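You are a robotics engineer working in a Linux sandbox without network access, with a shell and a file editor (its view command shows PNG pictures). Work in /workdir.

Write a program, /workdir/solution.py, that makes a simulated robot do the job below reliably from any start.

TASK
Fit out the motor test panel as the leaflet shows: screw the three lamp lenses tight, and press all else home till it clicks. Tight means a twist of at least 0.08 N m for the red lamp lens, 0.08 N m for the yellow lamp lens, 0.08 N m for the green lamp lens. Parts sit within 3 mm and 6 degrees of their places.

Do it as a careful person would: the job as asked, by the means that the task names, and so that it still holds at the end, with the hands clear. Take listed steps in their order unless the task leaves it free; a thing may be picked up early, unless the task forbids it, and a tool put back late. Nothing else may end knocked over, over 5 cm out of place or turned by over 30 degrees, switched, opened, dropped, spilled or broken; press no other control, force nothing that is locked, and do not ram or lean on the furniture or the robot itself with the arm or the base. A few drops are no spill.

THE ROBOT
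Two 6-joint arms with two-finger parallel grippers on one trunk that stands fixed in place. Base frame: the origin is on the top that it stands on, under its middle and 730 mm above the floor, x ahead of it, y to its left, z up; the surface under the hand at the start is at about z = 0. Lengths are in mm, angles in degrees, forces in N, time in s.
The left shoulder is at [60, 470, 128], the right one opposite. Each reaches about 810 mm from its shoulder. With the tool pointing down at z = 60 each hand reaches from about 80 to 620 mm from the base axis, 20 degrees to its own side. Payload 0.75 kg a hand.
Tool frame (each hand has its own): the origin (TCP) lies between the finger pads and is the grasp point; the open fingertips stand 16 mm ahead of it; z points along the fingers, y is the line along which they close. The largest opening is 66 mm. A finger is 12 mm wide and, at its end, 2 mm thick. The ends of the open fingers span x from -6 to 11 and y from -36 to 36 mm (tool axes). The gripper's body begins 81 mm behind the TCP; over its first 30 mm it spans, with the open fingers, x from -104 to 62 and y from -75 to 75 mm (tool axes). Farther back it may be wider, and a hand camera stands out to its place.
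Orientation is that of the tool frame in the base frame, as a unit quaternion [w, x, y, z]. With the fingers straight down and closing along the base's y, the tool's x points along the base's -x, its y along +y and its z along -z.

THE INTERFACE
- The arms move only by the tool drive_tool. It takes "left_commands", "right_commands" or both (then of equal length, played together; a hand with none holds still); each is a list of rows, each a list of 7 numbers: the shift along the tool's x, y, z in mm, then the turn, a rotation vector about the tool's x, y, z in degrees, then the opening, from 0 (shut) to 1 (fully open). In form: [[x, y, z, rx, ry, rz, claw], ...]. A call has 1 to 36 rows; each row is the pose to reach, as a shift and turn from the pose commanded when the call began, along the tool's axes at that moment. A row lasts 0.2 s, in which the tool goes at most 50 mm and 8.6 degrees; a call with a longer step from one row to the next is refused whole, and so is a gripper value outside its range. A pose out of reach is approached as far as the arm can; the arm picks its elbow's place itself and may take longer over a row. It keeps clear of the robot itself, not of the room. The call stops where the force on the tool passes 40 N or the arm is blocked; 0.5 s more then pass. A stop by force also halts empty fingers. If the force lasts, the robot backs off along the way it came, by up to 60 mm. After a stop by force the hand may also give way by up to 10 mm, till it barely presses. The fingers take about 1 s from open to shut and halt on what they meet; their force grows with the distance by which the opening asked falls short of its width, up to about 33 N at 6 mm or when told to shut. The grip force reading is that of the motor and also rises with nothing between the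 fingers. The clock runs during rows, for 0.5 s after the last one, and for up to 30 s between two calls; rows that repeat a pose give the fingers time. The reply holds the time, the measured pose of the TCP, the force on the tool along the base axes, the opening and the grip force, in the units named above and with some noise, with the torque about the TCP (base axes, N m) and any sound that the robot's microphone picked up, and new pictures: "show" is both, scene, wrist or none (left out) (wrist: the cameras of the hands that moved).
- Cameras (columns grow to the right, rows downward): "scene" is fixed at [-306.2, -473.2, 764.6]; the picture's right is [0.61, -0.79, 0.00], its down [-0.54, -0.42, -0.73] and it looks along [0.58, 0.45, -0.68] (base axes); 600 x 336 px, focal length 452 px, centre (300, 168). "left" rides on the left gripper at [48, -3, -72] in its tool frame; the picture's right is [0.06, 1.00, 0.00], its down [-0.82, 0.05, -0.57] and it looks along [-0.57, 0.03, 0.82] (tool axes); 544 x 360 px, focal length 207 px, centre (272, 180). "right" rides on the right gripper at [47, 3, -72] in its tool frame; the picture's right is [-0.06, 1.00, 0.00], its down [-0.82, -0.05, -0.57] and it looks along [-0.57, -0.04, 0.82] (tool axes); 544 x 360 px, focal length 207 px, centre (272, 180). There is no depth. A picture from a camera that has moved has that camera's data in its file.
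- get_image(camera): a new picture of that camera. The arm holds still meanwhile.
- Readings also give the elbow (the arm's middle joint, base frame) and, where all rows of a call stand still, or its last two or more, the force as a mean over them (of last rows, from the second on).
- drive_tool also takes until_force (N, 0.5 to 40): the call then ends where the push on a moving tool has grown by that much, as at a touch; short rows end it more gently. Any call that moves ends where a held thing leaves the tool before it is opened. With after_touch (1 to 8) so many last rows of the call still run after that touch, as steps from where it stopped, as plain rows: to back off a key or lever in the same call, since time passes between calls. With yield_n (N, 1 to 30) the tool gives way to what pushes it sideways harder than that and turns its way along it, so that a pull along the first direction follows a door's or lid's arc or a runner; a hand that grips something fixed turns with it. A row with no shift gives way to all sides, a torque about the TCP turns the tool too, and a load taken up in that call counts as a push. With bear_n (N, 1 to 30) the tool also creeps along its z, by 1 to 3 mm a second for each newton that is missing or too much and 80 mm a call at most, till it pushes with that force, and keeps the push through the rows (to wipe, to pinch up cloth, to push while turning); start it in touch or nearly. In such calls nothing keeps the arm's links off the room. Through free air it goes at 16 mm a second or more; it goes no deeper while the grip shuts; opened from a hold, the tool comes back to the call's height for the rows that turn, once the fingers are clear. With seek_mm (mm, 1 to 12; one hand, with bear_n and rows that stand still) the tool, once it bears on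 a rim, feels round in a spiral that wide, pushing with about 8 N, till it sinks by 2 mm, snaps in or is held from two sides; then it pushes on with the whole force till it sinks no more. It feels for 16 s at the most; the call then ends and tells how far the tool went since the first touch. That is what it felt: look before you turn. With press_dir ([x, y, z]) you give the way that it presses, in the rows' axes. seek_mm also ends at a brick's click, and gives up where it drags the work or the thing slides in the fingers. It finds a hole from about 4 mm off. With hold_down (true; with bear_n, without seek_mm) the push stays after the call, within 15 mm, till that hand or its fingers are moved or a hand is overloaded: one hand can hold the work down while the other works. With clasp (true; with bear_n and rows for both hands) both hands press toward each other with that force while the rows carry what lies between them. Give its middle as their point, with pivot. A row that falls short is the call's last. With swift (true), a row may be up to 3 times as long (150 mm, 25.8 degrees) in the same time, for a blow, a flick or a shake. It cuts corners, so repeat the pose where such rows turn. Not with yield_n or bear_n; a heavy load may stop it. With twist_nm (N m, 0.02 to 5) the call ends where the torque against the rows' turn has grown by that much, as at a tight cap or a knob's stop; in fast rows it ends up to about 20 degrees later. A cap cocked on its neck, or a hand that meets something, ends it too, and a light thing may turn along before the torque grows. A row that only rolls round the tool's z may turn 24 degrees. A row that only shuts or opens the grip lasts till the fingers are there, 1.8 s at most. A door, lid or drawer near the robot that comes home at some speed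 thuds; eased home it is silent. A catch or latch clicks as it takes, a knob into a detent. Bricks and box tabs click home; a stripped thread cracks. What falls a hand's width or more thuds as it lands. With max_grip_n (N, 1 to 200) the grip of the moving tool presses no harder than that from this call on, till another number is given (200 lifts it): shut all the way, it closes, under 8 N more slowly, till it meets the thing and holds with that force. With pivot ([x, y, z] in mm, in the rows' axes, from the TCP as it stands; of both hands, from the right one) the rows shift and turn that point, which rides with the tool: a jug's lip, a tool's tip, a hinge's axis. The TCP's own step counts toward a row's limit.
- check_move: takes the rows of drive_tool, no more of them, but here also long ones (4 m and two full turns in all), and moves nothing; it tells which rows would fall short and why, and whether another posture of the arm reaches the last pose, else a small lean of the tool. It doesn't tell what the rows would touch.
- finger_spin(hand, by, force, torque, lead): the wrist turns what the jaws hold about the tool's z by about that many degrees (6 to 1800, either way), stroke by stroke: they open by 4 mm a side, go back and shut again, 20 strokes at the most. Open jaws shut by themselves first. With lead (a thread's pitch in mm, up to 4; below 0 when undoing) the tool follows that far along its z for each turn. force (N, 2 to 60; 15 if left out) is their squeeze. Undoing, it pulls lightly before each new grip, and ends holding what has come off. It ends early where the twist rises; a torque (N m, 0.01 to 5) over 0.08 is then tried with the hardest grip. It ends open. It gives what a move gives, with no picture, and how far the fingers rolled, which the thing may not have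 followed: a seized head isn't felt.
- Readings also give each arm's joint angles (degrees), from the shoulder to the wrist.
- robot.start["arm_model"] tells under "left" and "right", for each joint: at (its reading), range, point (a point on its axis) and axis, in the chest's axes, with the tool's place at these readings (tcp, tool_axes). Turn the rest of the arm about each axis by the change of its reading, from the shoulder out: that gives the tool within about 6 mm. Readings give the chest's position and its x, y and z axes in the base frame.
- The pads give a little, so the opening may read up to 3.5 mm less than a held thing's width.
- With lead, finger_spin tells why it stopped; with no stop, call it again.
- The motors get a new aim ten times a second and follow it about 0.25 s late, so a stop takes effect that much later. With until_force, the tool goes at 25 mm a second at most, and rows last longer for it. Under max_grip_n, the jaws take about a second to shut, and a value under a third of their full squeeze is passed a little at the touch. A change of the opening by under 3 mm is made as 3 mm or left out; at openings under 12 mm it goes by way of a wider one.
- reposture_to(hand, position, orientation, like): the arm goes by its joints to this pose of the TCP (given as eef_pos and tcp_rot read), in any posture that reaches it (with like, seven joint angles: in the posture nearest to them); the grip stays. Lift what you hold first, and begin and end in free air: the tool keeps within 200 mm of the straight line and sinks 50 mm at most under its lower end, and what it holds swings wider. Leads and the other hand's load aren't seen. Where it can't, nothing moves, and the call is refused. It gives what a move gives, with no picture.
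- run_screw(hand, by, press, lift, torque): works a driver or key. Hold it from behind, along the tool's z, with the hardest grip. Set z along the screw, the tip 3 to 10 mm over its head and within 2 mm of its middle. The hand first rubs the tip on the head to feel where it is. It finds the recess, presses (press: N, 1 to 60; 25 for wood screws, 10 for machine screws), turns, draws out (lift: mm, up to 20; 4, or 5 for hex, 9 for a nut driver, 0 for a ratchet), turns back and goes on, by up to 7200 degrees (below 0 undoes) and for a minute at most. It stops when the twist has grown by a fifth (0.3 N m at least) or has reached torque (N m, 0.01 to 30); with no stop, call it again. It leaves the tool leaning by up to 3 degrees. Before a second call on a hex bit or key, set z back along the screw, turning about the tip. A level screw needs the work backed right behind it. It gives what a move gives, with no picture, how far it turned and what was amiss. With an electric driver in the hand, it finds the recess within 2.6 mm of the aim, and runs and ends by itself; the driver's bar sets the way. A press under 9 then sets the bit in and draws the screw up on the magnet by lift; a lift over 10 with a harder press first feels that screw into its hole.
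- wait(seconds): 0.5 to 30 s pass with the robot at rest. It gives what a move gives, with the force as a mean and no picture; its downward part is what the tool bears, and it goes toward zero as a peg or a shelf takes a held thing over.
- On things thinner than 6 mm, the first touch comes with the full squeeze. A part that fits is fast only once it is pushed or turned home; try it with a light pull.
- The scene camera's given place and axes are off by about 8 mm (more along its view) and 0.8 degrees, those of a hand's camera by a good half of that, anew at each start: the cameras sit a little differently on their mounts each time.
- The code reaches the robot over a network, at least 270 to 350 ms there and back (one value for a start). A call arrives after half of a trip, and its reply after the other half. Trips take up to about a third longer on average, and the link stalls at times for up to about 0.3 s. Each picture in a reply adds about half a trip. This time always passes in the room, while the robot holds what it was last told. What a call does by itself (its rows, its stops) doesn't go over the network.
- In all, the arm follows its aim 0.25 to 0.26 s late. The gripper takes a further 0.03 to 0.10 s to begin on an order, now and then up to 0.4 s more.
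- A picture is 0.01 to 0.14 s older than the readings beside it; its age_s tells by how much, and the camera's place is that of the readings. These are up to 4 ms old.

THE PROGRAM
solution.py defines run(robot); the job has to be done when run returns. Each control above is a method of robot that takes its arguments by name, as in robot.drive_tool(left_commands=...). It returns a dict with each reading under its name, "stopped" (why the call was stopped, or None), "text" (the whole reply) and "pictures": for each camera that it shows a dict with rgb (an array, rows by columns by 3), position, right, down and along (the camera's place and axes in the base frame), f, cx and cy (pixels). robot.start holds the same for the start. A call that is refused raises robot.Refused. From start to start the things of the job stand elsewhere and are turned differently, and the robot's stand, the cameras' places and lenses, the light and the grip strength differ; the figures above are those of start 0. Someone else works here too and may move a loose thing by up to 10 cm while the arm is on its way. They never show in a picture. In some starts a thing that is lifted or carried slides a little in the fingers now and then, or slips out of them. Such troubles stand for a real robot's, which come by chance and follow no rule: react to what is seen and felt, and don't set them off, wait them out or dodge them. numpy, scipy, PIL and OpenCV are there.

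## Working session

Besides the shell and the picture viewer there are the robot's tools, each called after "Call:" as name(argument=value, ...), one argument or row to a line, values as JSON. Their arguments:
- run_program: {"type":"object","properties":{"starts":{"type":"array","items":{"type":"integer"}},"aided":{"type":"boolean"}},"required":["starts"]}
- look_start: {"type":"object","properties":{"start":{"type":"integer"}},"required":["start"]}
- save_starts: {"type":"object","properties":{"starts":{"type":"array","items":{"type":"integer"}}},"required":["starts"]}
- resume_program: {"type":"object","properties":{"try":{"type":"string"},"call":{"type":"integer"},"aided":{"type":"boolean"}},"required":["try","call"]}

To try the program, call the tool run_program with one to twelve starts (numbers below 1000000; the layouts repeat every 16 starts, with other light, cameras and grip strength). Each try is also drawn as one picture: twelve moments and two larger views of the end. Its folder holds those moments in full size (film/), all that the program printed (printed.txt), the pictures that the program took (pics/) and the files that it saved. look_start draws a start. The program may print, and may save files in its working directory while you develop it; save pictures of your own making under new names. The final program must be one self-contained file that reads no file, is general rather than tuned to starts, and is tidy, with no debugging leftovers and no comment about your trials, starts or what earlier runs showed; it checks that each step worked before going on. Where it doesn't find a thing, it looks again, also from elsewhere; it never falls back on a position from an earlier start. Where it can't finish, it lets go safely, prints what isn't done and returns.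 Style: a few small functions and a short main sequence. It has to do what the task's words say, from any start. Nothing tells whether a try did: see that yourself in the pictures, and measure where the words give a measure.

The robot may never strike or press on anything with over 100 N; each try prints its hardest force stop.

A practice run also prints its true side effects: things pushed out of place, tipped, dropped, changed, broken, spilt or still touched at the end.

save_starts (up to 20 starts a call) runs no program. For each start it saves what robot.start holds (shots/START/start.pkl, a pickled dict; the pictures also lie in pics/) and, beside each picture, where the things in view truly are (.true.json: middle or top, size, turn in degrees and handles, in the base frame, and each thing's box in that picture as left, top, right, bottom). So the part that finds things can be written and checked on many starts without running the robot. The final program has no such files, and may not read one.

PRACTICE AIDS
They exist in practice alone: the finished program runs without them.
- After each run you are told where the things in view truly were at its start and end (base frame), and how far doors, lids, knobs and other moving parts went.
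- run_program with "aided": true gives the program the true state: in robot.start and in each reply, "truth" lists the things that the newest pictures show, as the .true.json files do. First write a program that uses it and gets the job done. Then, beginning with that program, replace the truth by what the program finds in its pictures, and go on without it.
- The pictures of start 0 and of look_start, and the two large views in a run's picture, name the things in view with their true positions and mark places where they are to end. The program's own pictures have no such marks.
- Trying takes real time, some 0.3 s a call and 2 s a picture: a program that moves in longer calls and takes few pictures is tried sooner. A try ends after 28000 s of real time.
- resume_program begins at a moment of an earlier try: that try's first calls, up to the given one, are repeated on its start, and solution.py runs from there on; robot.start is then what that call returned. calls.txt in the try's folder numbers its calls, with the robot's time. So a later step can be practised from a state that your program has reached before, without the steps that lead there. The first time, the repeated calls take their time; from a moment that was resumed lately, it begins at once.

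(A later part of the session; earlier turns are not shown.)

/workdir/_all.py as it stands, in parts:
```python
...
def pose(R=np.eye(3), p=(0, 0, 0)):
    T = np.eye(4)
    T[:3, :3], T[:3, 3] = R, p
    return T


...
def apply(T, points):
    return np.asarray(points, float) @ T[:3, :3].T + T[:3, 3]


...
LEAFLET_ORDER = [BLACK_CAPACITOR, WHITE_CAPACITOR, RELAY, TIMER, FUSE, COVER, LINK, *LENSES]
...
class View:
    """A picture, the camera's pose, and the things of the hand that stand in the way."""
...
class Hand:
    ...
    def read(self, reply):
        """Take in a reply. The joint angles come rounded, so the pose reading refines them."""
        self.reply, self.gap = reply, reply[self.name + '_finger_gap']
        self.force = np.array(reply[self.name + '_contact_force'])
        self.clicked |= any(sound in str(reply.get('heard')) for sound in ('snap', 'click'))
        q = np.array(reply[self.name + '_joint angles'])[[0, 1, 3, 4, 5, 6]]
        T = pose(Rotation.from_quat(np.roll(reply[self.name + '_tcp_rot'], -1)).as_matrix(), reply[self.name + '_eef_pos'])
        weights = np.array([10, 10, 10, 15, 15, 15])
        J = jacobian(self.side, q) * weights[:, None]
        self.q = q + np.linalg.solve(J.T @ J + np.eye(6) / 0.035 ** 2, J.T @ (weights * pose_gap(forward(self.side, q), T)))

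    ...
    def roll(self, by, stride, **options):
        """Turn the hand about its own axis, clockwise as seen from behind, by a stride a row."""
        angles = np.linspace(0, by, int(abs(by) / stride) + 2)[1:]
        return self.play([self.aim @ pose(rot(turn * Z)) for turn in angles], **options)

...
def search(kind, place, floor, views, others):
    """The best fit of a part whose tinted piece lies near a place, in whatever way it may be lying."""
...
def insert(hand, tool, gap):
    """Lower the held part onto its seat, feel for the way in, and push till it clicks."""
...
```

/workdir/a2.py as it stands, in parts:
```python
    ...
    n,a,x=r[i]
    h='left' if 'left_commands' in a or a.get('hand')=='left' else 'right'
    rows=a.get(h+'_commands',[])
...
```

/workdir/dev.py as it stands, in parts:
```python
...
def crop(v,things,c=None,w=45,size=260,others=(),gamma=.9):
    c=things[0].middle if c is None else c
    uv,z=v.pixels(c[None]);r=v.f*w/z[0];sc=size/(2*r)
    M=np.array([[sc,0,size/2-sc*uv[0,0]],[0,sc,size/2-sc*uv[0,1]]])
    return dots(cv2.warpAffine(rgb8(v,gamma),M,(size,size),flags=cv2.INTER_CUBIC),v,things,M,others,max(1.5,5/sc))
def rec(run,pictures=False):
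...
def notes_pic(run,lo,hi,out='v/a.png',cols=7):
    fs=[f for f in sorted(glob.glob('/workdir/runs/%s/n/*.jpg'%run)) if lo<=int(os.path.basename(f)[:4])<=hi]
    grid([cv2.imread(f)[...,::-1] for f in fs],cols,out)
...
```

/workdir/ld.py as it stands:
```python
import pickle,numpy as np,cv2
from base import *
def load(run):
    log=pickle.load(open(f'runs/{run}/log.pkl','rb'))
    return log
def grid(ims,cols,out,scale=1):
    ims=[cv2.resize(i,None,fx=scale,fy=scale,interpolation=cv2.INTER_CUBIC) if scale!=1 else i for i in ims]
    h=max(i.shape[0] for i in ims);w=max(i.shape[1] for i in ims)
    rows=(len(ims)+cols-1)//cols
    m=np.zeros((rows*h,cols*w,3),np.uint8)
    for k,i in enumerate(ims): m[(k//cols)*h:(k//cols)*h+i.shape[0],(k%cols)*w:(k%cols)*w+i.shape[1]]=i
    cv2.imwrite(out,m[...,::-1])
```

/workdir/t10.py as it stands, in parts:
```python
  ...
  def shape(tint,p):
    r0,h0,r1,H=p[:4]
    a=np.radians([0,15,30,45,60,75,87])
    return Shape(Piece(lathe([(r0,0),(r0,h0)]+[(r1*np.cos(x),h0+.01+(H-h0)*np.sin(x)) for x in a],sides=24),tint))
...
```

```bash
cd /workdir; for s in 2 3 4 5 6 7 8 9; do f=runs/009_start3$s/notes.txt; n=$(grep -m1 "stopped in row" $f | awk '{print $1}'); echo "== s3$s first stop $n"; awk -v n=$n '$1<=n' $f | grep -E "TROUBLE|SLID|survey|MOVE|seek" | cut -c1-150 | head -14; done
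```

```text
== s32 first stop 272
30 90s survey [] [array([282.86, 52.22, 0. , 0. , 0. , 0.28]), array([574.39, 69.82, 0. , 0. , 0. , -2.46]), array([286.81, 347.45, -0. , 0. , 0. , 0.
232 646s TROUBLE the fuse does not click home
== s33 first stop 180
30 90s survey [] [array([280.59, -4.9 , 0. , 0. , 0. , -0.61]), array([571.7 , -43.34, 0. , 0. , 0. , -1.1 ]), array([292.89, 290.93, -0. , 0. , 0. , 
123 352s SLID
== s34 first stop 562
30 92s survey [] [array([281.9 , 51.23, 0. , 0. , 0. , 0.38]), array([568.45, 84.19, 0. , 0. , 0. , 4.94]), array([318.46, 352.34, -0. , 0. , 0. , 2.3
75 237s SLID
82 265s TROUBLE the orange relay does not go in
86 272s SLID
92 294s TROUBLE the orange relay does not go in
96 301s SLID
104 326s TROUBLE the orange relay does not go in
108 340s SLID
194 558s TROUBLE the left hand was stopped: a pose is out of reach
199 575s TROUBLE there is no way to grip the fuse
205 590s TROUBLE the left hand was stopped: a pose is out of reach
209 599s TROUBLE there is no way to grip the fuse
215 616s TROUBLE the left hand was stopped: a pose is out of reach
221 629s TROUBLE there is no way to grip the fuse
== s35 first stop 307
30 93s survey [] [array([323.81, 1.49, 0. , 0. , 0. , 0.06]), array([618.13, 69.43, 0. , 0. , 0. , -0.63]), array([351.85, 306.48, -0. , 0. , -0. , 1.
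== s36 first stop 320
30 93s survey [] [array([325.38, 53.71, 0. , 0. , 0. , 0.5 ]), array([594.7 , -21.38, 0. , -0. , -0. , 3.05]), array([327.89, 349.47, 0. , 0. , 0. , 0
== s37 first stop 113
30 89s survey [] [array([279.04, 102.45, 0. , 0. , 0. , 0.22]), array([578.16, -3.49, 0. , 0. , -0. , -0.48]), array([283.23, 397.69, -0. , -0. , 0. ,
78 239s SLID
78 239s TROUBLE the white capacitor has slid in the fingers
103 302s SLID
== s38 first stop 70
30 92s survey [] [array([276.37, 0.6 , 0. , 0. , 0. , 0.22]), array([561.12, 50.43, 0. , -0. , 0. , 3.71]), array([312.81, 300.27, -0. , 0. , -0. , 3.
70 226s TROUBLE the left hand was stopped: stopped in row 6 (left hand): the held thing left the tool; the commanded pose is now the measured one
== s39 first stop 311
30 89s survey [] [array([326.82, -6.6 , 0. , 0. , 0. , -0.49]), array([580.32, -114.76, 0. , -0. , 0. , -1.12]), array([334.43, 288.88, -0. , 0. , -0.
57 191s SLID
72 226s SLID
159 438s TROUBLE the grip on the fuse missed
165 450s TROUBLE the fuse is not where it was
231 611s SLID
```

```bash
cd /workdir; awk '$1>=194 && $1<=275' runs/009_start32/notes.txt | grep -v "   find" | cut -c1-170; echo; awk '$1>=66 && $1<=138' runs/009_start34/notes.txt | grep -v "   find" | cut -c1-170
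```

```text
194 548s HOME fuse
196 554s locate fuse 0.69 282 [148.6 328.68 7.88] 89.50 [-1.24 -0.43 0.29]
196 554s take 1.35 left [153.44 328.22 20.95] 15.01 13.50 29.50
197 561s last look 0.68 132 [-0.54 0.1 0.93]
199 565s at grip [-0.38 -0.1 0.37 0.03 0.08 -0.16] [-1.4 1.6 -1.5]
200 567s shut 12.60 13.50 [-0.3 -0.18 0.38 0.02 0.07 -0.15] [2.4 -2.6 2. ]
201 569s in hand 0.60 0.59 87 0.62 82 [0.28 -0.15 -0.26 0.09 2.19 -0.62] [0.26 -0.16 -0.15 -0.04 2.06 -0.57]
201 569s deliver 0.12 True [285.56 163.87 61.38] 6.56 29.50
202 573s in hand 0.56 0.57 98 0.57 98 [0.63 -0.2 -0.83 -0.14 -0.07 0.42] [0.42 -0.23 -0.44 -0.31 -0.71 0.77]
202 573s panel 0.95 288 [-0.08 -0.03 0.25]
203 575s above [0.14 -0.37 12.67 -0.01 0.16 0.12] [0.7 -0.6 -0.4]
205 579s feel 0 [0.65 0.13 8.29 -0.15 -0.15 -0.14] [-3. 2.3 5.5]
206 584s feel 1.50 [0.69 0.09 8.01 -0.02 -0.14 -0.16] [5.2 -6.7 12.6]
207 589s feel 3 [0.28 0.13 7.62 0.04 0.16 0.02] [0. -0.1 7.5]
208 594s feel 4.50 [-0.44 -0.05 5.36 0.41 0.56 -0.38] [5.6 -5.2 11.7]
209 596s push 10 [-0.55 -0.01 5.25 0.26 0.06 -0.15] [5. -5.7 15.9]
210 598s push 14 [-0.55 0.16 5.22 0.03 -0.01 -0.19] [6.8 -6.7 21.1]
211 599s push 18 [-0.55 0.17 5.18 -0.02 -0.07 -0.2 ] [7.4 -8.2 24.9]
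212 601s push 22 [-0.52 0.18 5.18 0.02 -0.11 -0.17] [7.8 -7.6 25.4]
213 603s push 27 [-0.8 0.11 4.73 -0.07 -0.2 -0.14] [5.6 -6.9 24.9]
214 604s push 32 [-0.86 0.1 4.07 -0.14 -0.25 -0.13] [11.8 -16.8 29.9]
219 616s over seat 0.63 242 [0.93 0.09 4.21] 7.31
223 628s push 10 [-0.31 -0.05 1.87 -0.15 -0.04 0.05] [2.2 -4.8 15.8]
224 630s push 14 [-0.52 0.02 1.72 -0.08 -0.21 -0.08] [1.4 -4.8 17. ]
225 631s push 18 [-0.54 0.07 1.72 -0.09 -0.21 -0.25] [3.6 -6.6 24.2]
226 633s push 22 [-0.54 0.08 1.63 -0.22 -0.23 -0.2 ] [5.5 -9.6 27.8]
227 635s push 27 [-0.57 0.18 1.73 -0.24 -0.3 -0.24] [1.4 -4.3 30.3]
228 636s push 32 [-0.62 0.21 1.6 -0.26 -0.31 -0.24] [6. -12.4 37. ]
232 646s over seat 0.68 264 [0.82 -0.1 4.14] 6.41
232 646s TROUBLE the fuse does not click home
236 654s locate fuse 0.72 266 [283.06 162.42 51.51] 82.83 [0.94 0.05 -0.93]
236 654s take 0.08 left [285.22 162.42 62.37] 7.17 13.50 29.50
237 656s last look 0.72 128 [-0.62 0.07 1.9 ]
240 662s at grip [-0.61 0.52 -1.23 0.2 0.13 -0.08] [-1.6 4. -2.9]
241 664s shut 12.80 13.50 [-0.85 -0. -1.15 0.05 0.16 -0.13] [0.5 -1. 0.9]
242 666s in hand 0.46 0.46 95 0.46 91 [0.65 0.04 -0.03 0.07 -3.33 -0.31] [0.65 0.04 -0.03 0.07 -3.33 -0.31]
242 666s deliver 1.57 True [285.28 163.29 56.67] 7.71 20.50
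243 668s in hand 0.51 0.58 97 0.58 105 [0.04 -0.13 -0.12 -0.61 1.2 0.22] [1.35 -0.29 -1.83 0.18 4.58 0.27]
243 668s panel 0.92 339 [-0.32 -0.05 0.45]
244 670s above [0.16 0.39 11.79 0.18 0.09 -0.1 ] [-0.2 2.3 -1.8]
246 674s feel 0 [0.49 -0.02 8.03 -0.19 -0.42 -0.22] [-1.5 3.8 5.5]
247 679s feel 1.50 [0.23 -0.05 6.82 0.22 -0.05 -0.3 ] [4.2 -5. 9.6]
248 684s feel 3 [0.17 -0.05 6.3 0.27 0.29 -0.11] [2.9 -2.9 10. ]
249 690s feel 4.50 [-0.25 0.14 4.45 0.24 0.25 -0.37] [7.3 -6. 10.6]
250 691s push 10 [-0.37 0.27 4.22 0.04 0.04 -0.34] [6.2 -7.7 15.9]
251 693s push 14 [-0.37 0.17 4.19 -0.09 0.1 -0.37] [5.7 -4.8 17.3]
252 695s push 18 [-0.42 0.22 4.11 -0.11 0.09 -0.36] [6.9 -6.4 24.6]
253 696s push 22 [-0.39 0.26 4.06 -0.14 0.06 -0.35] [5.4 -6.6 23.8]
254 698s push 27 [-0.65 0.06 3.07 -0.29 0. -0.26] [8.9 -11.2 29. ]
255 700s push 32 [-0.76 0.23 2.39 -0.18 -0.21 -0.19] [8.2 -11.7 29.1]
260 711s over seat 0.71 249 [-0.66 0.2 2.47] 3.96
266 724s > drive_tool heard: snap
267 726s push 10 [0.89 -0.22 -1.24 0.05 -0.22 0.15] [-0.3 -0.1 10. ]
268 728s push 14 [0.88 -0.19 -1.35 0.07 -0.19 0.09] [2.1 -5.8 17.2]
269 730s push 18 [0.89 -0.19 -1.46 -0.02 -0.16 0.07] [5.2 -6.7 20.5]
270 731s push 22 [0.9 -0.1 -1.46 -0.17 -0.23 0.08] [7.6 -11.4 28.8]
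271 733s push 27 [0.88 -0.24 -1.48 -0.22 -0.27 0.09] [5.6 -6.9 29.2]
272 734s > drive_tool stopped in row 3 (left hand): the force on the tool passed its limit at 40 N (the readings are from after the stop); the commanded pose is now the m

66 210s HOME white capacitor
69 220s locate orange relay 0.75 288 [424.5 -319.48 22.57] 90.23 [-0.67 -0.03 -0.47]
69 220s take 2.10 right [420.38 -310.5 23.27] 39.31 34 50.00
71 229s last look 0.75 102 [0.42 0.58 0.1 ]
73 233s at grip [0.74 0.23 0.69 0.14 -0.15 -0.15] [-5.8 -5. -0.5]
74 235s shut 33.80 34 [1.58 -0.51 1.3 -0.02 -0.27 -0.19] [-2.5 -2.8 0.5]
75 237s in hand 0.55 0.54 116 0.83 115 [-2.43 0.73 0.67 2.82 1.16 1.16] [2.26 0.46 3.71 3.87 3.45 1.72]
75 237s SLID
75 237s deliver 0.95 True [354.95 12.75 73.57] 57.06 50.00
76 243s in hand 0.77 0.71 114 0.72 115 [-0.03 -0.02 0.09 0.22 0.26 0.18] [-0.28 -0.1 1.54 -0.08 3.57 0.36]
76 243s panel 0.81 160 [0.29 -0.21 0.1 ]
77 246s above [0.31 0.62 12.84 -0.07 -0.16 0.05] [6. 4.8 -1.3]
79 250s feel 0 [0.55 0.8 9.08 0.38 0. -0.18] [-0.5 1.3 6.2]
80 255s feel 1.50 [0.34 0.14 8.68 0.03 0.22 -0.34] [3.7 2.7 6.7]
81 260s feel 3 [0.38 0.12 8.63 0.15 0.18 -0.52] [-2.2 -0.2 5.1]
82 265s feel 4.50 [0.23 -0.45 8.76 -0.02 0.27 -0.18] [-0.8 -1. 8.9]
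82 265s TROUBLE the orange relay does not go in
85 270s deliver 0.95 True [354.9 12.66 73.6 ] 57.33 50.00
86 272s in hand 0.59 0.26 113 0.73 128 [-0.04 -0.07 0.11 0.13 0.86 0.21] [-0.76 -0.78 0.84 -1.88 3.45 -0.1 ]
86 272s SLID
86 272s panel 0.81 155 [0.45 -0.11 0.1 ]
87 275s above [0.11 -0.52 13.06 -0. -0.07 0.03] [-2.2 -1.5 -1.6]
89 279s feel 0 [1.32 0.29 8.9 0.34 -0.13 -0.45] [4.9 4.6 6. ]
90 284s feel 1.50 [0.15 -0.33 8.42 -0.18 0.14 -0.33] [-0.3 1.3 9.1]
91 289s feel 3 [-0.51 0.59 8.22 -0.04 -0. -0.11] [1.7 3.5 7.3]
92 294s feel 4.50 [-0.46 0.45 8.05 -0.13 -0.05 -0.06] [3. 2.4 6.6]
92 294s TROUBLE the orange relay does not go in
95 299s deliver 1.54 True [354.17 11.52 73.35] 60.74 50.00
96 301s in hand 0.54 0.40 130 0.72 130 [0.04 -0.23 0.41 -0.26 3.34 0.07] [-0.99 -0.49 -0.4 -0.35 3.18 0.62]
96 301s SLID
96 301s panel 0.70 136 [-0.15 0.18 -0.21]
99 307s above [0.4 0.41 12.48 0.1 -0.14 -0. ] [1.2 2.2 -2.6]
101 311s feel 0 [1.69 0.17 8.64 0.25 0.21 -0.36] [4.8 4.1 8.6]
102 316s feel 1.50 [0.03 -0.29 8.52 -0.11 0.19 -0.23] [1.4 1.1 8. ]
103 321s feel 3 [-0.57 -0.34 8.32 0.03 0.22 -0.16] [-2.7 -1.6 7.7]
104 326s feel 4.50 [0.25 0.59 7.83 0.16 0.31 -0.31] [1.3 0.2 8.1]
104 326s TROUBLE the orange relay does not go in
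107 332s deliver 3.19 False [509.39 -395.59 22.21] 26.25 50.00
108 340s in hand 0.55 0.45 132 0.79 134 [0.41 -0.03 -0.38 1.23 1.36 0.76] [-0.85 0.35 -1.34 -0.4 2.18 -0.82]
108 340s SLID
113 349s put down [-0.51 -0.61 2.95 -0.12 -0.05 -0.04] [10.1 1.3 0.5]
117 358s locate orange relay 0.84 363 [498.2 -396.61 19.04] 89.53 [0.71 -0. -0.8 ]
117 358s take 1.59 right [508.07 -396.59 19.9 ] 34.53 34 50.00
118 361s last look 0.85 175 [0.39 0.32 -0.36]
122 369s at grip [0.25 -0.72 0.61 0.03 0. 0.11] [-7.8 -1.8 -0.5]
123 370s shut 33.00 34 [0.34 -0.71 0.85 0.03 0.02 0.14] [-7.1 -1.5 -1.1]
124 372s in hand 0.90 0.89 183 0.90 183 [0.24 0.03 0.09 -0.05 -0.21 0.05] [0.24 0.03 0.09 -0.05 -0.21 0.05]
124 372s deliver 0.87 True [352.22 16.69 71.36] 55.15 50.00
125 378s in hand 0.90 0.92 183 0.92 183 [0.02 -0.06 -0.02 0.28 0.01 0.1 ] [0.02 -0.11 0. 0.52 0.09 0.19]
125 378s panel 0.94 97 [0.29 0.37 0.4 ]
130 388s above [-0.16 -0.05 12.78 0.14 0.03 -0.13] [1.2 4.5 0.1]
132 392s feel 0 [-0.36 0.3 7.27 -0.11 -0.04 -0.09] [-0.4 3.5 7.3]
133 397s feel 1.50 [-0.35 0.07 5.35 0.01 -0.22 0.29] [2.2 10.1 6.3]
134 399s push 10 [-0.35 -0.05 4.26 0.21 -0.25 0.36] [1.2 11.8 12.5]
135 400s > drive_tool heard: snap
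135 400s push 14 [-0.14 -0.2 1.38 0.49 0.06 0.34] [3.5 6.8 11.3]
138 406s HOME orange relay
```

```bash
cd /workdir; cat > a3.py <<'E'
from dev import *
notes_pic(sys.argv[1],int(sys.argv[2]),int(sys.argv[3]),cols=int(sys.argv[4]) if len(sys.argv)>4 else 6)
E
python3 a3.py 009_start32 196 262; cp v/a.png v/b.png; python3 a3.py 009_start34 69 125; cat > a4.py <<'E'
from dev import *
r=rec(sys.argv[1]);last=None
for i in range(int(sys.argv[2]),int(sys.argv[3])+1):
    x=r[i][2]
    if x['pictures']:
        t=[(t['centre'],t['yaw'],t['tilt']) for t in x.get('truth') or [] if sys.argv[4] in t['name']]
        if t!=last: print(i,t)
        last=t
E
python3 a4.py 009_start32 196 275 "cartridge"
```

```text
196 [([279.0, 124.0, 48.0], -90.0, 4), ([148.0, 327.0, 7.0], 131.0, 180), ([279.0, 88.0, 48.0], 90.0, 8)]
201 [([279.0, 124.0, 48.0], -90.0, 4), ([147.0, 327.0, 60.0], 130.0, 179), ([279.0, 88.0, 48.0], 90.0, 8)]
202 [([279.0, 124.0, 48.0], -90.0, 4), ([282.0, 161.0, 100.0], 89.0, 158), ([279.0, 88.0, 48.0], 90.0, 8)]
218 [([279.0, 124.0, 48.0], -90.0, 4), ([281.0, 160.0, 52.0], 87.0, 154), ([279.0, 88.0, 48.0], 90.0, 8)]
231 [([279.0, 124.0, 48.0], -90.0, 4), ([281.0, 160.0, 51.0], 87.0, 156), ([279.0, 88.0, 48.0], 90.0, 8)]
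242 [([279.0, 124.0, 48.0], -90.0, 4), ([281.0, 160.0, 106.0], 86.0, 156), ([279.0, 88.0, 48.0], 90.0, 8)]
243 [([279.0, 124.0, 48.0], -90.0, 4), ([281.0, 160.0, 101.0], 91.0, 151), ([279.0, 88.0, 48.0], 90.0, 8)]
259 [([279.0, 124.0, 48.0], -90.0, 4), ([279.0, 160.0, 50.0], 87.0, 152), ([279.0, 88.0, 48.0], 90.0, 8)]
275 [([279.0, 124.0, 48.0], -90.0, 4), ([279.0, 160.0, 48.0], 90.0, 157), ([279.0, 88.0, 48.0], 90.0, 8)]
```

View /workdir/v/b.png

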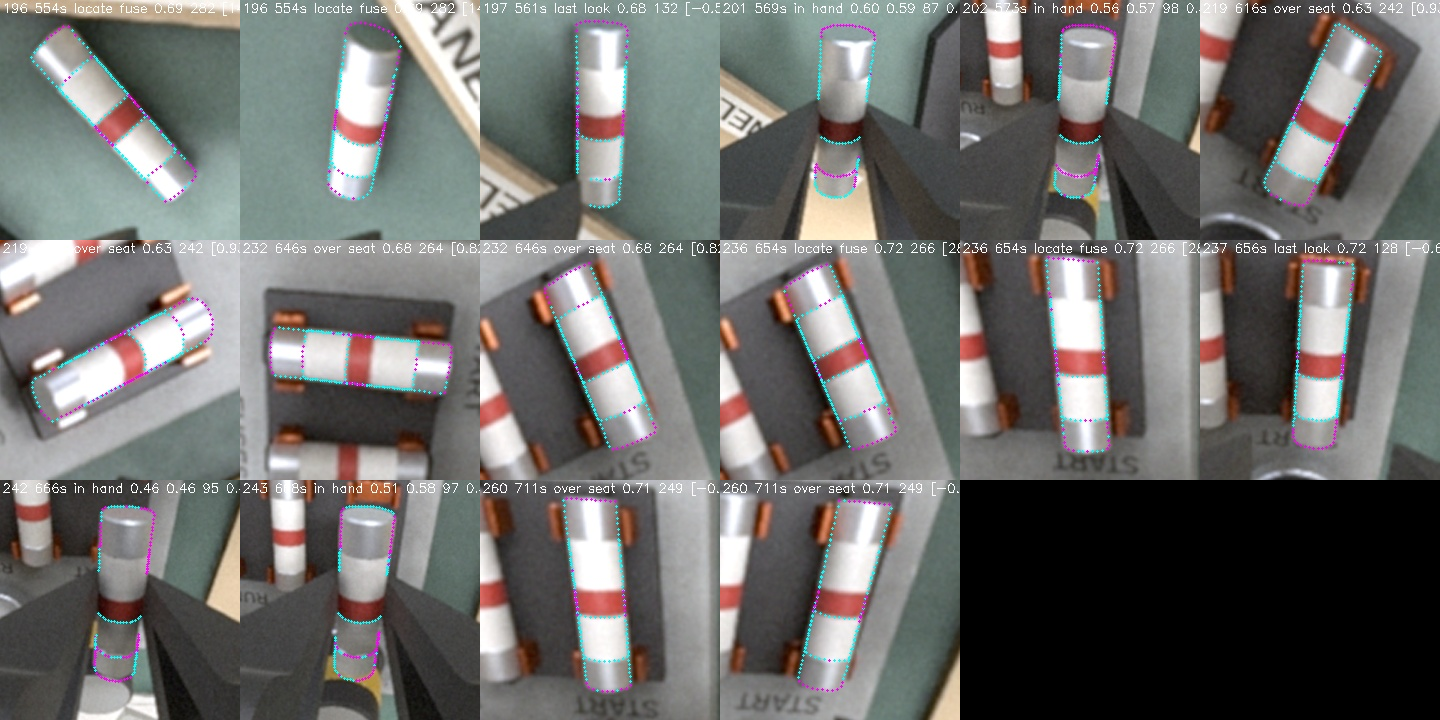

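View /workdir/v/a.png

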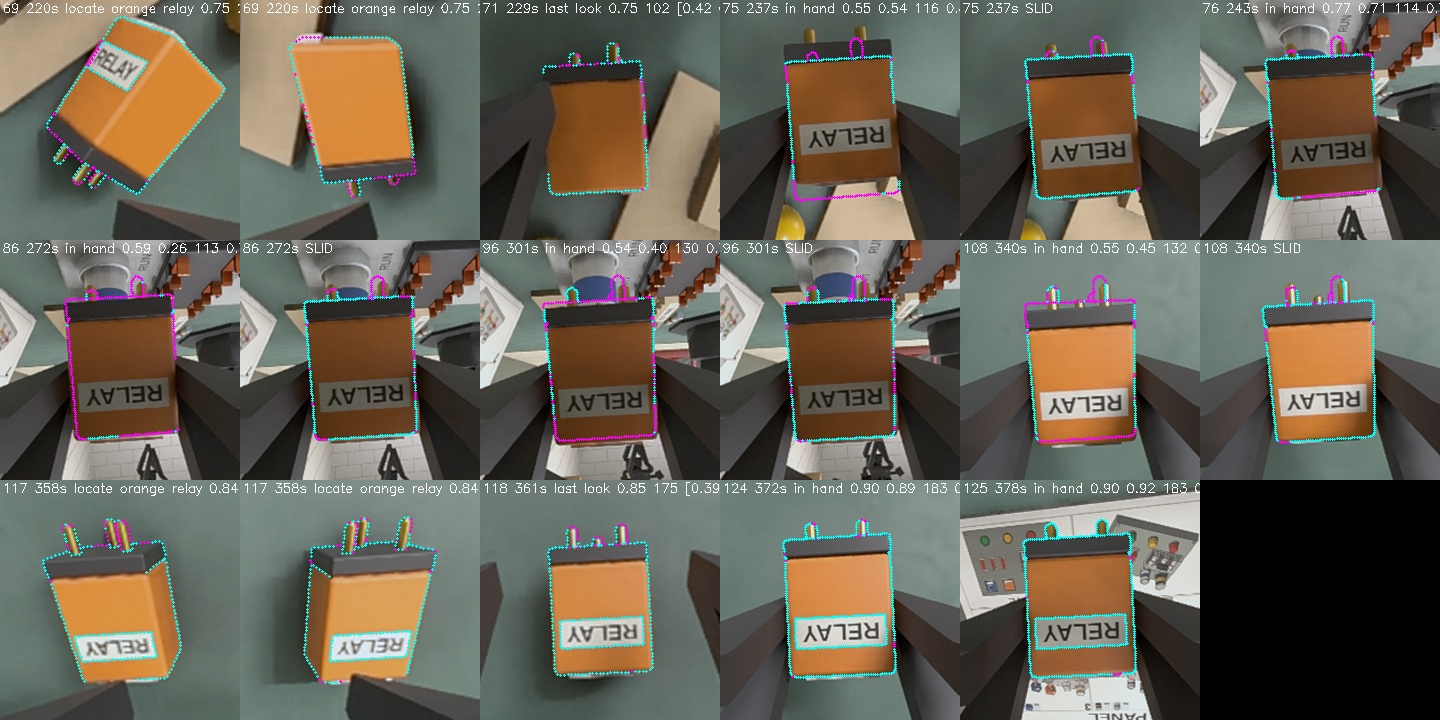

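```bash
cd /workdir; cat > a5.py <<'E'
from dev import *
import re
for run in sys.argv[2:]:
    L=[l for l in open('runs/%s/notes.txt'%run) if '   find' not in l]
    cur=None;out=''
    for l in L:
        w=l.split()
        if w[2]=='locate': cur=' '.join(w[3:5])
        if cur and re.search(sys.argv[1],cur):
            v=re.findall(r'\[([^\]]*)\]',l)
            if w[2]=='deliver': lean=w[-2]
            if w[2]=='above': out='%s %s %s lean %s:'%(run[-2:],w[0],cur[:6],lean)
            if w[2] in('feel','push') and out: out+=' %s%s=%.1f'%(w[2][0],w[3],float(v[0].split()[2]))
            if 'snap' in l and out: out+=' SNAP'
            if w[2] in('HOME','TROUBLE','over') and out: print(out,w[2]);out=''
        if 'stopped in row' in l and run[:3]=='009': break
E
python3 a5.py "fuse [0-9]" 009_start3{2,3,4,5,6,7,8,9}; python3 - <<'E'
import sys; sys.path.insert(0,'/workdir')
from dev import *
for s in range(32,40):
    r=rec('009_start%d'%s)
    seen=set()
    for n,a,x in r[:260]:
        T=x.get('truth') or []
        p=[t for t in T if t['name']=='test panel']
        for t in T:
            if t['name']=='cartridge fuse' and t['centre'][2]==48 and p: seen.add((t['centre'][0]-p[0]['centre'][0],t['centre'][1]-p[0]['centre'][1]))
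    print(s,seen)
E
```

```text
32 167 fuse 0 lean 6.16: f0=5.5 p10=4.9 p14=2.7 SNAP p18=0.7 HOME
32 186 fuse 0 lean 4.49: f0=5.8 p10=4.8 p14=2.1 SNAP p18=0.7 HOME
32 203 fuse 0 lean 6.56: f0=8.3 f1.50=8.0 f3=7.6 f4.50=5.4 p10=5.2 p14=5.2 p18=5.2 p22=5.2 p27=4.7 p32=4.1 over
32 244 fuse 0 lean 7.71: f0=8.0 f1.50=6.8 f3=6.3 f4.50=4.5 p10=4.2 p14=4.2 p18=4.1 p22=4.1 p27=3.1 p32=2.4 over
33 153 fuse 0 lean 20.30: f0=5.9 p10=5.0 p14=4.1 SNAP p18=0.1 HOME
34 184 fuse 0 lean 2.15: f0=6.5 f1.50=2.7 SNAP p10=1.0 HOME
35 126 fuse 0 lean 7.09: f0=4.7 p10=2.3 SNAP p14=0.8 HOME
35 142 fuse 0 lean 7.86: f0=7.7 f1.50=7.3 f3=6.7 f4.50=3.1 SNAP p10=1.3 HOME
35 161 fuse 0 lean 5.42: f0=5.9 p10=4.3 SNAP p14=1.0 HOME
36 140 fuse 0 lean 5.35: f0=6.6 f1.50=2.5 SNAP p10=1.5 HOME
36 157 fuse 0 lean 4.34: f0=6.9 f1.50=6.6 f3=5.9 p10=4.4 p14=3.7 p18=3.2 p22=3.2 p27=2.3 p32=1.5 over
36 189 fuse 0 lean 3.90: f0=6.3 f1.50=3.9 p10=2.6 SNAP p14=0.9 HOME
39 131 fuse 0 lean 4.52: f0=6.2 SNAP f1.50=1.1 HOME
39 146 fuse 0 lean 18.02: f0=5.9 p10=4.6 SNAP p14=0.6 HOME
39 177 fuse 0 lean 6.41: f0=5.7 p10=4.8 p14=3.8 p18=1.2 SNAP p22=-0.0 HOME
32 {(-1.0, 74.0), (-1.0, 38.0)}
33 {(0.0, 74.0), (-1.0, 38.0)}
34 {(0.0, 38.0)}
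35 {(0.0, 74.0), (-1.0, 110.0), (0.0, 38.0)}
36 {(-1.0, 74.0), (0.0, 110.0), (0.0, 38.0)}
37 set()
38 set()
39 {(-1.0, 74.0), (-1.0, 110.0), (0.0, 38.0)}
```

```bash
cd /workdir; cat t10.py; cat > a6.py <<'E'
from dev import *
from t10 import views_of
r=rec('009_start32',True)
ims=[]
for i in (218,219,231,232,235,236,237,259,260):
    for k,p in r[i][2]['pictures'].items():
        T=pose(np.array([p['right'],p['down'],p['along']]).T,p['position']);v=View(p,T)
        ims.append(crop(v,[],np.array([279,130,48.]),55,460))
grid(ims[:6],3,'v/a.png')
E
python3 a6.py
```

```text
from dev import *
def views_of(run,idx,state,name='right'):
    B=load_state(None,state);h=[x for x in B.hands if x.name==name][0];r=rec(run,True);out={}
    for i,(n,a,rep) in enumerate(r):
        if name+'_eef_pos' in rep: h.read(rep)
        if i in idx: out[i]=h.view(rep['pictures'][name],h.q,h.gap)
    return B,h,out
if __name__=='__main__':
  B,h,V=views_of('008_start7',(4,5,6,10,11,104,105,106,107,108,115,116,208,209),'runs/007_start7/state_30.pkl')
  def shape(tint,p):
    r0,h0,r1,H=p[:4]
    a=np.radians([0,15,30,45,60,75,87])
    return Shape(Piece(lathe([(r0,0),(r0,h0)]+[(r1*np.cos(x),h0+.01+(H-h0)*np.sin(x)) for x in a],sides=24),tint))
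  groups=[('yellow',(4,5,6),(326,-316,9),10,11),('green',(106,107,108),(303,-244,9),115,116)]
  def placed(x):
    out=[]
    for g,(tint,ids,p,a,b) in enumerate(groups):
        S=shape(tint,x);T=pose(p=np.array(p)+(x[4+2*g],x[5+2*g],0))
        out+=[(S,T,V[i]) for i in ids]
        for i in (a,b):
            v=View(V[i].picture,h.mount,[Thing(finger_shape(27),np.eye(4))],h.balance)
            out.append((S,pose(p=(3.5,0,9))@step(np.r_[x[8+5*g:13+5*g],0])@pose(DOWN,(0,0,9+3*0)),v))
    return out
  x=np.r_[13.35,14,13.3,25,np.zeros(14)]
  for g,(tint,ids,p,a,b) in enumerate(groups):
    f=fit(shape(tint,x),pose(p=np.array(p)-(5,6,0)),[V[i] for i in ids],(9,9,.01,.01,.01,.01));x[4+2*g:6+2*g]=f.T[:2,3]-p[:2]
  for reach in (8,6,4,3,2,2,2):
    tg=[]
    for S,T,v in placed(x):
        s=outline(S,T,v,spacing=2,grow=1);uv=v.pixels(apply(T,s[:,:3]))[0];gap,sure=find_edges(S,s,uv,v,reach);tg.append((s,uv+gap[:,None]*s[:,3:5],sure))
    def res(x):
        o=[]
        for (S,T,v),(s,t,sure) in zip(placed(x),tg):
            P=S[0].points;p=P[s[:,6].astype(int)]*(1-s[:,8:9])+P[s[:,7].astype(int)]*s[:,8:9]
            o.append(((v.pixels(apply(T,p))[0]-t)*s[:,3:5]).sum(1)*np.sqrt(sure))
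        return np.r_[np.concatenate(o),x[[11,12,16,17]]/.2,x[[8,9,10,13,14,15]]/5]
    sol=least_squares(res,x,loss='soft_l1',f_scale=.5);x=sol.x;print(x,np.median(abs(sol.fun)))
  for tint,ids in (('yellow',(104,105)),('green',(208,209))):
    f=fit(shape(tint,x),pose(p=(258,0 if tint=='yellow' else -75,40)),[V[i] for i in ids],(5,5,5,10,10,.01));print(unstep(f.T),f.match)
    f=fit(shape(tint,x),f.T,[V[i] for i in ids],(5,5,5,.1,.1,.01),expected=pose(p=f.T[:3,3]));print(unstep(f.T),f.match)
  grid([crop(v,[Thing(S,T)],w=22,size=280) for S,T,v in placed(x)],5,'v/a.png')
```

View /workdir/v/a.png

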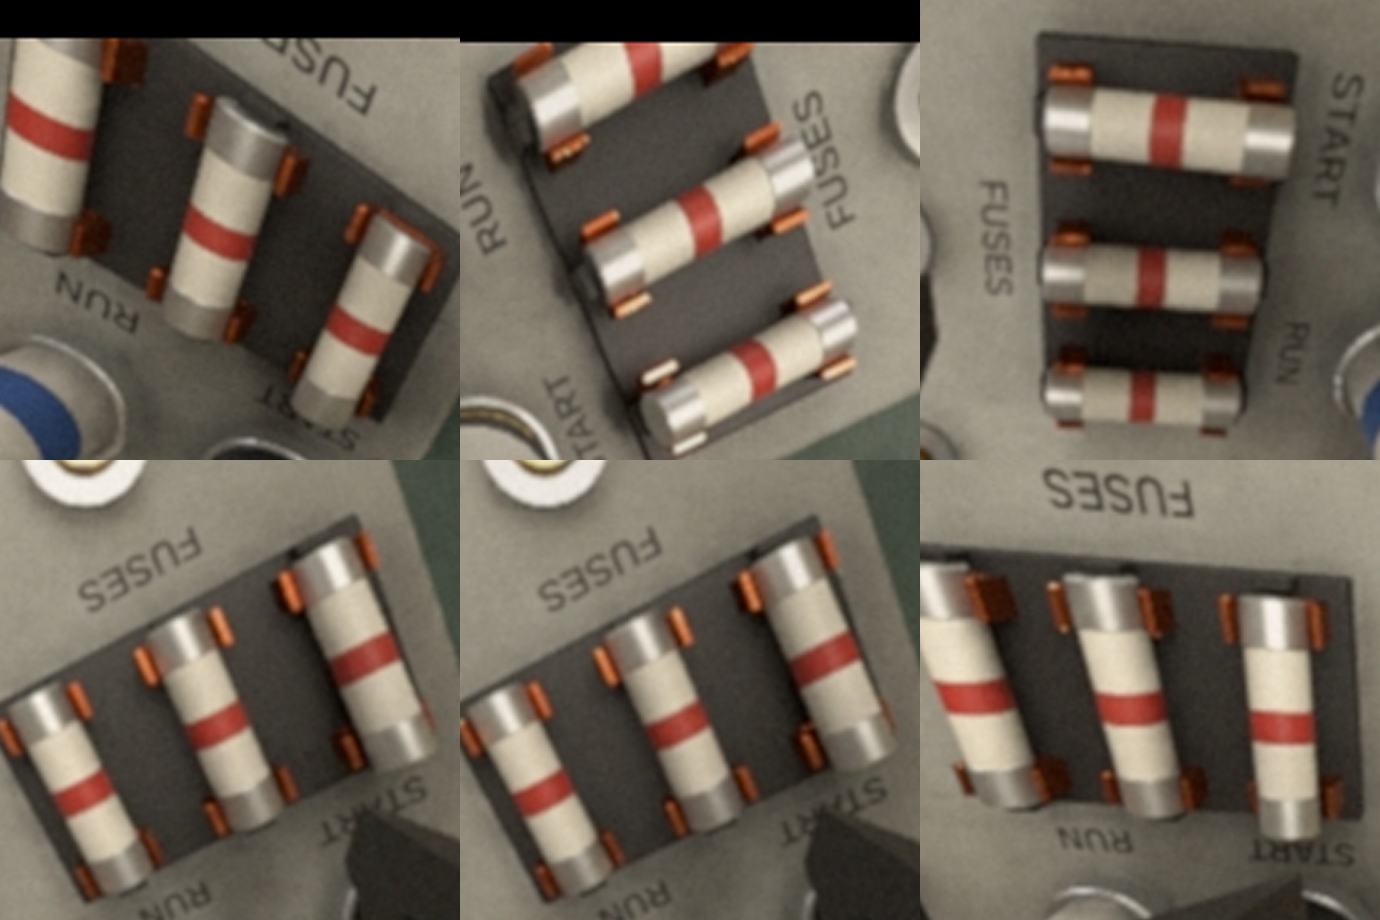

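```bash
cd /workdir; cat > a7.py <<'E'
from dev import *
import re
def vec(s): return np.array(s.split(),float)
rows={}
for run in sys.argv[1:]:
    r=rec(run);cur=None;d=[]
    for l in open('runs/%s/notes.txt'%run):
        if '   find' in l: continue
        w=l.split();i=int(w[0]);v=re.findall(r'\[([^\]]*)\]',l)
        if 'stopped in row' in l and run[:3]=='009': break
        if w[2]=='locate': cur=l.split('locate ')[1].split(' 0.')[0].split(' 1.')[0];d=np.zeros(6)
        if w[2]=='in': d=d+vec(v[0]);last=vec(v[1])-vec(v[0])
        if w[2]=='SLID': d=d+last
        if w[2]=='deliver': lean=w[-2]
        if w[2]=='panel': pan=vec(v[0])
        if w[2]=='above':
            x=r[i][2];T=x['truth'];p=[t for t in r[0][2]['truth'] if t['name']=='test panel'][0]['centre']
            kind=[k for k in LEAFLET_ORDER if k.name==cur][0]
            h='left' if 'left_commands' in r[i][1] else 'right'
            c=[t for t in T if t['name']==cur.replace('fuse','cartridge fuse' if cur=='fuse' else 'fuse')]
            if not c: continue
            t=min(c,key=lambda t:np.linalg.norm(np.array(t['centre'])-x[h+'_eef_pos']))
            c=np.array(t['centre'])-(p[0],p[1],0)
            e=min((c-apply(s,kind.shape.middle)-vec(v[0])[:3] for s in kind.seats),key=np.linalg.norm)
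            R=Rotation.from_quat(np.roll(x[h+'_tcp_rot'],-1)).as_matrix()
            rows.setdefault(cur,[]).append('%s %4d %s lean %5s err %s tool-frame %s inhand %s pan %s yaw %s tilt %s'%(run[-2:],i,h[0],lean,e.round(1),(e@R).round(1),d[[0,2,4]].round(1),pan.round(1),t['yaw'],t['tilt']))
for k,v in rows.items(): print(k);print('\n'.join(v))
E
python3 a7.py 009_start3{2,3,4,5,6,7,8,9}
```

```text
black capacitor
32   40 l lean 45.81 err [ 0.1 -0.9 -0.4] tool-frame [-0.8  0.4 -0.3] inhand [ 0.  -0.3 -0.2] pan [-1.3  1.3 -0. ] yaw -94.0 tilt 0
33   44 l lean 39.84 err [ 0.2 -0.5 -0.6] tool-frame [-0.1  0.1  0.8] inhand [ 0.3 -0.6 -0.2] pan [0.5 0.3 0.7] yaw 96.0 tilt 1
34   42 l lean 50.98 err [-0.1 -0.7  0.3] tool-frame [-0.1  0.6 -0.5] inhand [ 0.2  0.1 -0.1] pan [-0.3  0.  -1.5] yaw -149.0 tilt 1
35   39 l lean 55.59 err [ 0.6  0.1 -0.8] tool-frame [0.8 0.6 0.2] inhand [-0.1 -0.2  0.3] pan [0.1 0.1 0.2] yaw 79.0 tilt 1
36   40 l lean 55.88 err [ 0.3 -0.1 -0.3] tool-frame [0.2 0.3 0.2] inhand [-0.1 -0.1  0.5] pan [ 0.7 -0.6  1. ] yaw 86.0 tilt 0
37   55 l lean 44.79 err [-0.   0.  -1.2] tool-frame [0.9 0.1 0.8] inhand [ 0.3 -0.9 -0.8] pan [-0.3  0.2 -0. ] yaw 86.0 tilt 0
38   40 l lean 54.25 err [ 0.5 -0.1 -0.1] tool-frame [0.1 0.5 0. ] inhand [ 0.3  0.2 -0.3] pan [ 0.5 -0.1  0.4] yaw 60.0 tilt 1
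39   40 l lean 44.26 err [-1.1 -0.4 -0.6] tool-frame [ 0.2 -1.2  0.6] inhand [-0.2 -0.1 -0.5] pan [-0.7  0.7 -0. ] yaw -154.0 tilt 0
white capacitor
32   57 l lean 47.06 err [-2.  -0.7  0.8] tool-frame [ 0.8 -0.8 -2. ] inhand [-1.1  3.1  2.1] pan [ 0.4  0.2 -0.7] yaw -174.0 tilt 2
33   84 l lean  0.29 err [ 0.1 -0.4 -1. ] tool-frame [-0.4 -0.2  0.9] inhand [ 0.2 -0.3  0.2] pan [-0.2 -0.4 -0.4] yaw 22.0 tilt 1
34   59 l lean 54.27 err [ 0.3 -0.6  0.2] tool-frame [ 0.  -0.6 -0.3] inhand [-0.3 -0.6 -1.8] pan [-2.5  0.4  0.4] yaw -146.0 tilt 2
35   57 l lean 42.67 err [-4.  -0.3  2.2] tool-frame [ 1.7 -0.2 -4.3] inhand [-1.7  4.4  2.5] pan [ 0.5 -0.1 -0.3] yaw 172.0 tilt 3
36   57 l lean 40.50 err [ 0.9 -0.2 -0.9] tool-frame [-0.1 -0.2  1.3] inhand [-0.1 -0.1 -0.4] pan [ 0.5  0.5 -0.3] yaw -169.0 tilt 1
37   84 l lean 36.56 err [-0.2 -0.2 -0.5] tool-frame [ 0.2 -0.2  0.5] inhand [ 3.8  3.6 -8.5] pan [0.2 0.2 0.8] yaw 108.0 tilt 1
39   58 l lean 53.85 err [ 1.1 -0.3 -0.4] tool-frame [-0.1 -0.7  1. ] inhand [ 1.3  1.4 -2.8] pan [-1.5 -1.1  1.6] yaw 153.0 tilt 1
orange relay
32   93 r lean 45.16 err [0.5 0.3 0.2] tool-frame [-0.4 -0.5  0. ] inhand [ 0.  -0.3 -1.5] pan [-0.   0.2  0.2] yaw -89.0 tilt 0
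33  101 r lean 48.20 err [ 0.4 -0.6 -0.5] tool-frame [ 0.8 -0.4 -0.1] inhand [ 0.1  0.3 -0.6] pan [0.2 0.2 0.4] yaw -90.0 tilt 2
34   77 r lean 57.06 err [-0.3 -0.6  0.3] tool-frame [ 0.1  0.4 -0.6] inhand [2.2 3.8 3.7] pan [ 0.3 -0.2  0.1] yaw 0.0 tilt 2
34   87 r lean 57.33 err [-0.1 -0.5  1. ] tool-frame [-0.7  0.1 -0.9] inhand [1.5 4.6 7.2] pan [ 0.4 -0.1  0.1] yaw 1.0 tilt 4
34   99 r lean 60.74 err [-0.4 -0.4  0.6] tool-frame [-0.4  0.4 -0.6] inhand [ 0.5  4.2 10.3] pan [-0.2  0.2 -0.2] yaw 3.0 tilt 4
34  130 r lean 55.15 err [ 0.2  0.  -0.7] tool-frame [0.5 0.1 0.5] inhand [ 0.3  0.1 -0.2] pan [0.3 0.4 0.4] yaw -90.0 tilt 0
35   81 r lean 55.09 err [ 0.5 -0.1  0. ] tool-frame [-0.   0.5 -0.1] inhand [-0.5  0.  -0.3] pan [-0.8 -0.1  0.2] yaw -90.0 tilt 0
36   94 r lean 45.68 err [-0.7 -0.6  0.3] tool-frame [ 0.1  0.7 -0.6] inhand [ 0.3 -0.1  0.2] pan [ 0.2 -0.6  0.1] yaw -90.0 tilt 0
37  104 r lean 53.22 err [-0.4 -0.9  0.6] tool-frame [ 0.1  0.4 -1.1] inhand [ 3.2  2.8 -1.4] pan [-0.1  0.2  0.6] yaw -90.0 tilt 1
39   90 r lean 45.48 err [-0.1  0.8 -0.2] tool-frame [-0.4  0.1  0.7] inhand [-0.2 -0.9 -1.6] pan [ 0.6 -0.9  0.6] yaw -90.0 tilt 0
blue timer
32  144 r lean 45.02 err [ 0.1  0.4 -0.8] tool-frame [ 0.3 -0.1  0.9] inhand [ 0.  -0.1 -1.2] pan [-0.2 -0.6  0.3] yaw -89.0 tilt 1
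33  129 r lean 40.32 err [ 0.5  0.2 -0.2] tool-frame [-0.  -0.5  0.3] inhand [ 1.9  1.3 -2.3] pan [ 0.2 -0.1  0.4] yaw -90.0 tilt 1
34  163 r lean 44.07 err [ 0.3 -0.2 -1.1] tool-frame [ 0.6 -0.1  1. ] inhand [ 0.4 -0.7 -1.2] pan [-0.   0.3  0.4] yaw -90.0 tilt 1
35  100 r lean 42.44 err [ 0.5  0.  -0.2] tool-frame [ 0.  -0.5  0.2] inhand [ 0.2 -0.8 -1.3] pan [-0.2  0.1  0.2] yaw -90.0 tilt 1
36  116 r lean 46.25 err [ 0.1  0.2 -0.9] tool-frame [ 0.4 -0.1  0.8] inhand [ 0.2 -0.8 -0.5] pan [ 0.3 -0.2  0.5] yaw -90.0 tilt 1
39  111 r lean  1.05 err [ 0.6  0.5 -0.8] tool-frame [-0.6  0.5  0.8] inhand [ 0.3 -0.4  0. ] pan [ 0.  -0.  -0.3] yaw -90.0 tilt 0
fuse
32  167 l lean  6.16 err [ 0.  -0.6 -1. ] tool-frame [0.1 0.5 1. ] inhand [ 0.  -0.1  1.2] pan [-0.6 -0.2  0.1] yaw 90.0 tilt 8
32  186 l lean  4.49 err [-0.1 -0.6 -1.3] tool-frame [-0.   0.5  1.3] inhand [ 0.2 -0.2  1.3] pan [-0.8 -0.1 -0.1] yaw -90.0 tilt 5
32  203 l lean  6.56 err [ 1.9  0.4 -3. ] tool-frame [-1.8  0.7  2.9] inhand [ 0.9 -1.1  2.1] pan [-0.1 -0.   0.2] yaw 89.0 tilt 157
32  244 l lean  7.71 err [ 0.8 -0.4 -2.1] tool-frame [-1.  -0.1  2.1] inhand [ 0.7 -0.2 -2.1] pan [-0.3 -0.   0.4] yaw 91.0 tilt 150
33  153 l lean 20.30 err [ 0.2 -0.5 -0.5] tool-frame [0.  0.4 0.6] inhand [-0.  -0.7  0.4] pan [-0.2 -0.4  0.5] yaw -91.0 tilt 3
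33  172 l lean  5.27 err [-0.1 -0.1 -0.3] tool-frame [-0.1 -0.1  0.3] inhand [-0.7  0.8  2.9] pan [-0.2 -0.1 -0.1] yaw 90.0 tilt 4
34  184 l lean  2.15 err [ 1.  -0.1 -1.7] tool-frame [-1.  -0.1  1.7] inhand [ 0.6 -1.4  1.8] pan [-0.2 -0.  -0.2] yaw 90.0 tilt 3
35  126 l lean  7.09 err [ 0.3 -0.3 -1.5] tool-frame [-0.3 -0.4  1.4] inhand [ 0.3 -0.8  0.4] pan [-0.4  0.6  0.2] yaw 90.0 tilt 6
35  142 l lean  7.86 err [ 1.5 -0.5 -2.1] tool-frame [-1.4 -0.1  2.2] inhand [ 0.7 -1.9  1.2] pan [-0.2  0.   0.2] yaw -90.0 tilt 8
35  161 l lean  5.42 err [ 0.   0.  -1.1] tool-frame [-0.1  0.   1.1] inhand [ 0.9 -0.5  0.6] pan [-0.1 -0.1  0. ] yaw 90.0 tilt 2
36  140 l lean  5.35 err [ 1.3  0.2 -1.1] tool-frame [-1.3  0.1  1.2] inhand [ 1.1 -1.2 -0.1] pan [-0.3 -0.1 -0.2] yaw 90.0 tilt 4
36  157 l lean  4.34 err [ 1.  -0.4 -1.2] tool-frame [-1.  -0.4  1.3] inhand [ 0.4 -1.5  0.3] pan [-0.4  0.   0.3] yaw 90.0 tilt 0
36  189 l lean  3.90 err [ 1.1 -0.2 -1.2] tool-frame [-1.  -0.3  1.2] inhand [ 0.6 -0.6 -0.3] pan [-0.1  0.2 -0.2] yaw 90.0 tilt 4
39  131 l lean  4.52 err [-0.2  0.2 -1.8] tool-frame [ 0.4 -0.   1.8] inhand [-0.2 -0.9  1.3] pan [-0.2  0.1 -0.1] yaw -90.0 tilt 3
39  146 l lean 18.02 err [ 0.4 -0.5 -0.3] tool-frame [-0.5 -0.5  0.2] inhand [-0.7 -0.1  0.1] pan [ 0.3  0.1 -0.1] yaw -90.0 tilt 2
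39  177 l lean  6.41 err [ 0.  -0.3 -0.2] tool-frame [ 0.3 -0.   0.3] inhand [-2.7  4.2  5.4] pan [-0.  -0.  -0.1] yaw 81.0 tilt 77
fuse cover
34  446 l lean  0.30 err [-0.1 -1.2 -1.2] tool-frame [-1.2 -0.   1.2] inhand [ 1.3 -0.6 -1. ] pan [-0.1 -0.1 -0.2] yaw 90.0 tilt 1
35  180 l lean  0.14 err [ 0.4  0.7 -0.2] tool-frame [0.7 0.4 0.1] inhand [-0.3  0.   0.5] pan [-0.5 -0.1  0. ] yaw -90.0 tilt 0
36  206 l lean  1.09 err [-0.2  0.5 -0.3] tool-frame [ 0.5 -0.2  0.3] inhand [-0.2  0.5 -0.8] pan [-0.4 -0.1 -0.2] yaw -89.0 tilt 1
39  196 l lean  0.65 err [-0.4  0.6  0.3] tool-frame [ 0.6 -0.4 -0.3] inhand [-0.3  0.1  0.2] pan [-0.  -0.3  0. ] yaw -90.0 tilt 1
link plug
34  469 r lean 42.91 err [-0.1  0.2 -0.4] tool-frame [-0.1 -0.1  0.4] inhand [ 0.1 -0.2 -0.6] pan [-0.3 -0.2  0.4] yaw -90.0 tilt 1
34  487 r lean 48.43 err [-0.2 -0.2  0.1] tool-frame [-0.  -0.2 -0.2] inhand [-0.6  1.3  1.3] pan [-0.  -0.1  0.1] yaw -90.0 tilt 2
34  504 r lean 54.79 err [-0.4 -0.1 -0.5] tool-frame [0.4 0.4 0.2] inhand [-0.2  0.1 -0. ] pan [-0.2 -0.6 -0. ] yaw -90.0 tilt 1
35  200 r lean 46.03 err [ 0.  -0.2  0.3] tool-frame [ 0.1  0.  -0.3] inhand [-0.7  0.7 -1.3] pan [-0.3  0.   0.1] yaw -90.0 tilt 1
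35  220 r lean 54.27 err [-0.4 -0.2 -0.6] tool-frame [0.6 0.3 0.2] inhand [-0.4  0.5  0.9] pan [ 0.1 -0.1  0. ] yaw -89.0 tilt 0
35  252 r lean 51.49 err [ 0.9  0.  -0.6] tool-frame [ 0.4 -0.9  0.4] inhand [-0.1 -0.4 -0.7] pan [ 0.2 -0.  -0. ] yaw -90.0 tilt 1
36  224 r lean 44.51 err [-0.7  0.5 -1.2] tool-frame [-0.3 -0.7  1.2] inhand [-0.3  0.5  1. ] pan [-0.2  1.   0.6] yaw -90.0 tilt 1
36  244 r lean 55.23 err [-0.6  0.1 -0.5] tool-frame [0.3 0.6 0.4] inhand [ 0.2 -0.2  0.5] pan [ 0.2 -0.2 -0.4] yaw -90.0 tilt 1
36  263 r lean 55.02 err [-0.5  0.3 -1. ] tool-frame [-0.6 -0.5  0.9] inhand [-1.1  0.3  2.5] pan [-0.1  0.   0.3] yaw -89.0 tilt 2
39  214 r lean 48.02 err [-0.5 -1.5 -3.3] tool-frame [-3.6 -0.2  0.9] inhand [-1.4  1.6  2.3] pan [-0.4 -0.   0. ] yaw -91.0 tilt 5
39  232 r lean 53.82 err [ 0.4  0.9 -1.1] tool-frame [ 0.2 -0.4  1.4] inhand [ 2.8 -2.2 -8.8] pan [ 0.3 -0.  -0.1] yaw -89.0 tilt 8
39  251 r lean 51.00 err [ 0.5 -0.2 -3.7] tool-frame [-3.1  0.6  2. ] inhand [-0.9  0.4  3.3] pan [-0.4  0.2 -0.4] yaw -91.0 tilt 4
red lamp lens
34  522 r lean 17.49 err [ 0.7  0.4 -0.5] tool-frame [-0.5 -0.5  0.6] inhand [ 0.2 -0.1 -3.7] pan [0.  0.2 0.5] yaw -69.0 tilt 3
35  269 r lean 18.08 err [-0.3  0.  -0.8] tool-frame [-0.6  0.   0.7] inhand [-0.1 -0.3  1.6] pan [-0.3  0.7  0.3] yaw -104.0 tilt 1
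36  282 r lean 21.36 err [ 0.6  0.9 -0.5] tool-frame [-0.7 -0.4  0.9] inhand [-0.6 -1.2  3.6] pan [0.2 0.3 0.3] yaw 86.0 tilt 3
39  273 r lean  2.09 err [ 0.2  0.4 -0.8] tool-frame [-0.5 -0.1  0.8] inhand [ 0.5 -0.7  2.7] pan [ 0.6  0.5 -0.7] yaw 64.0 tilt 0
```

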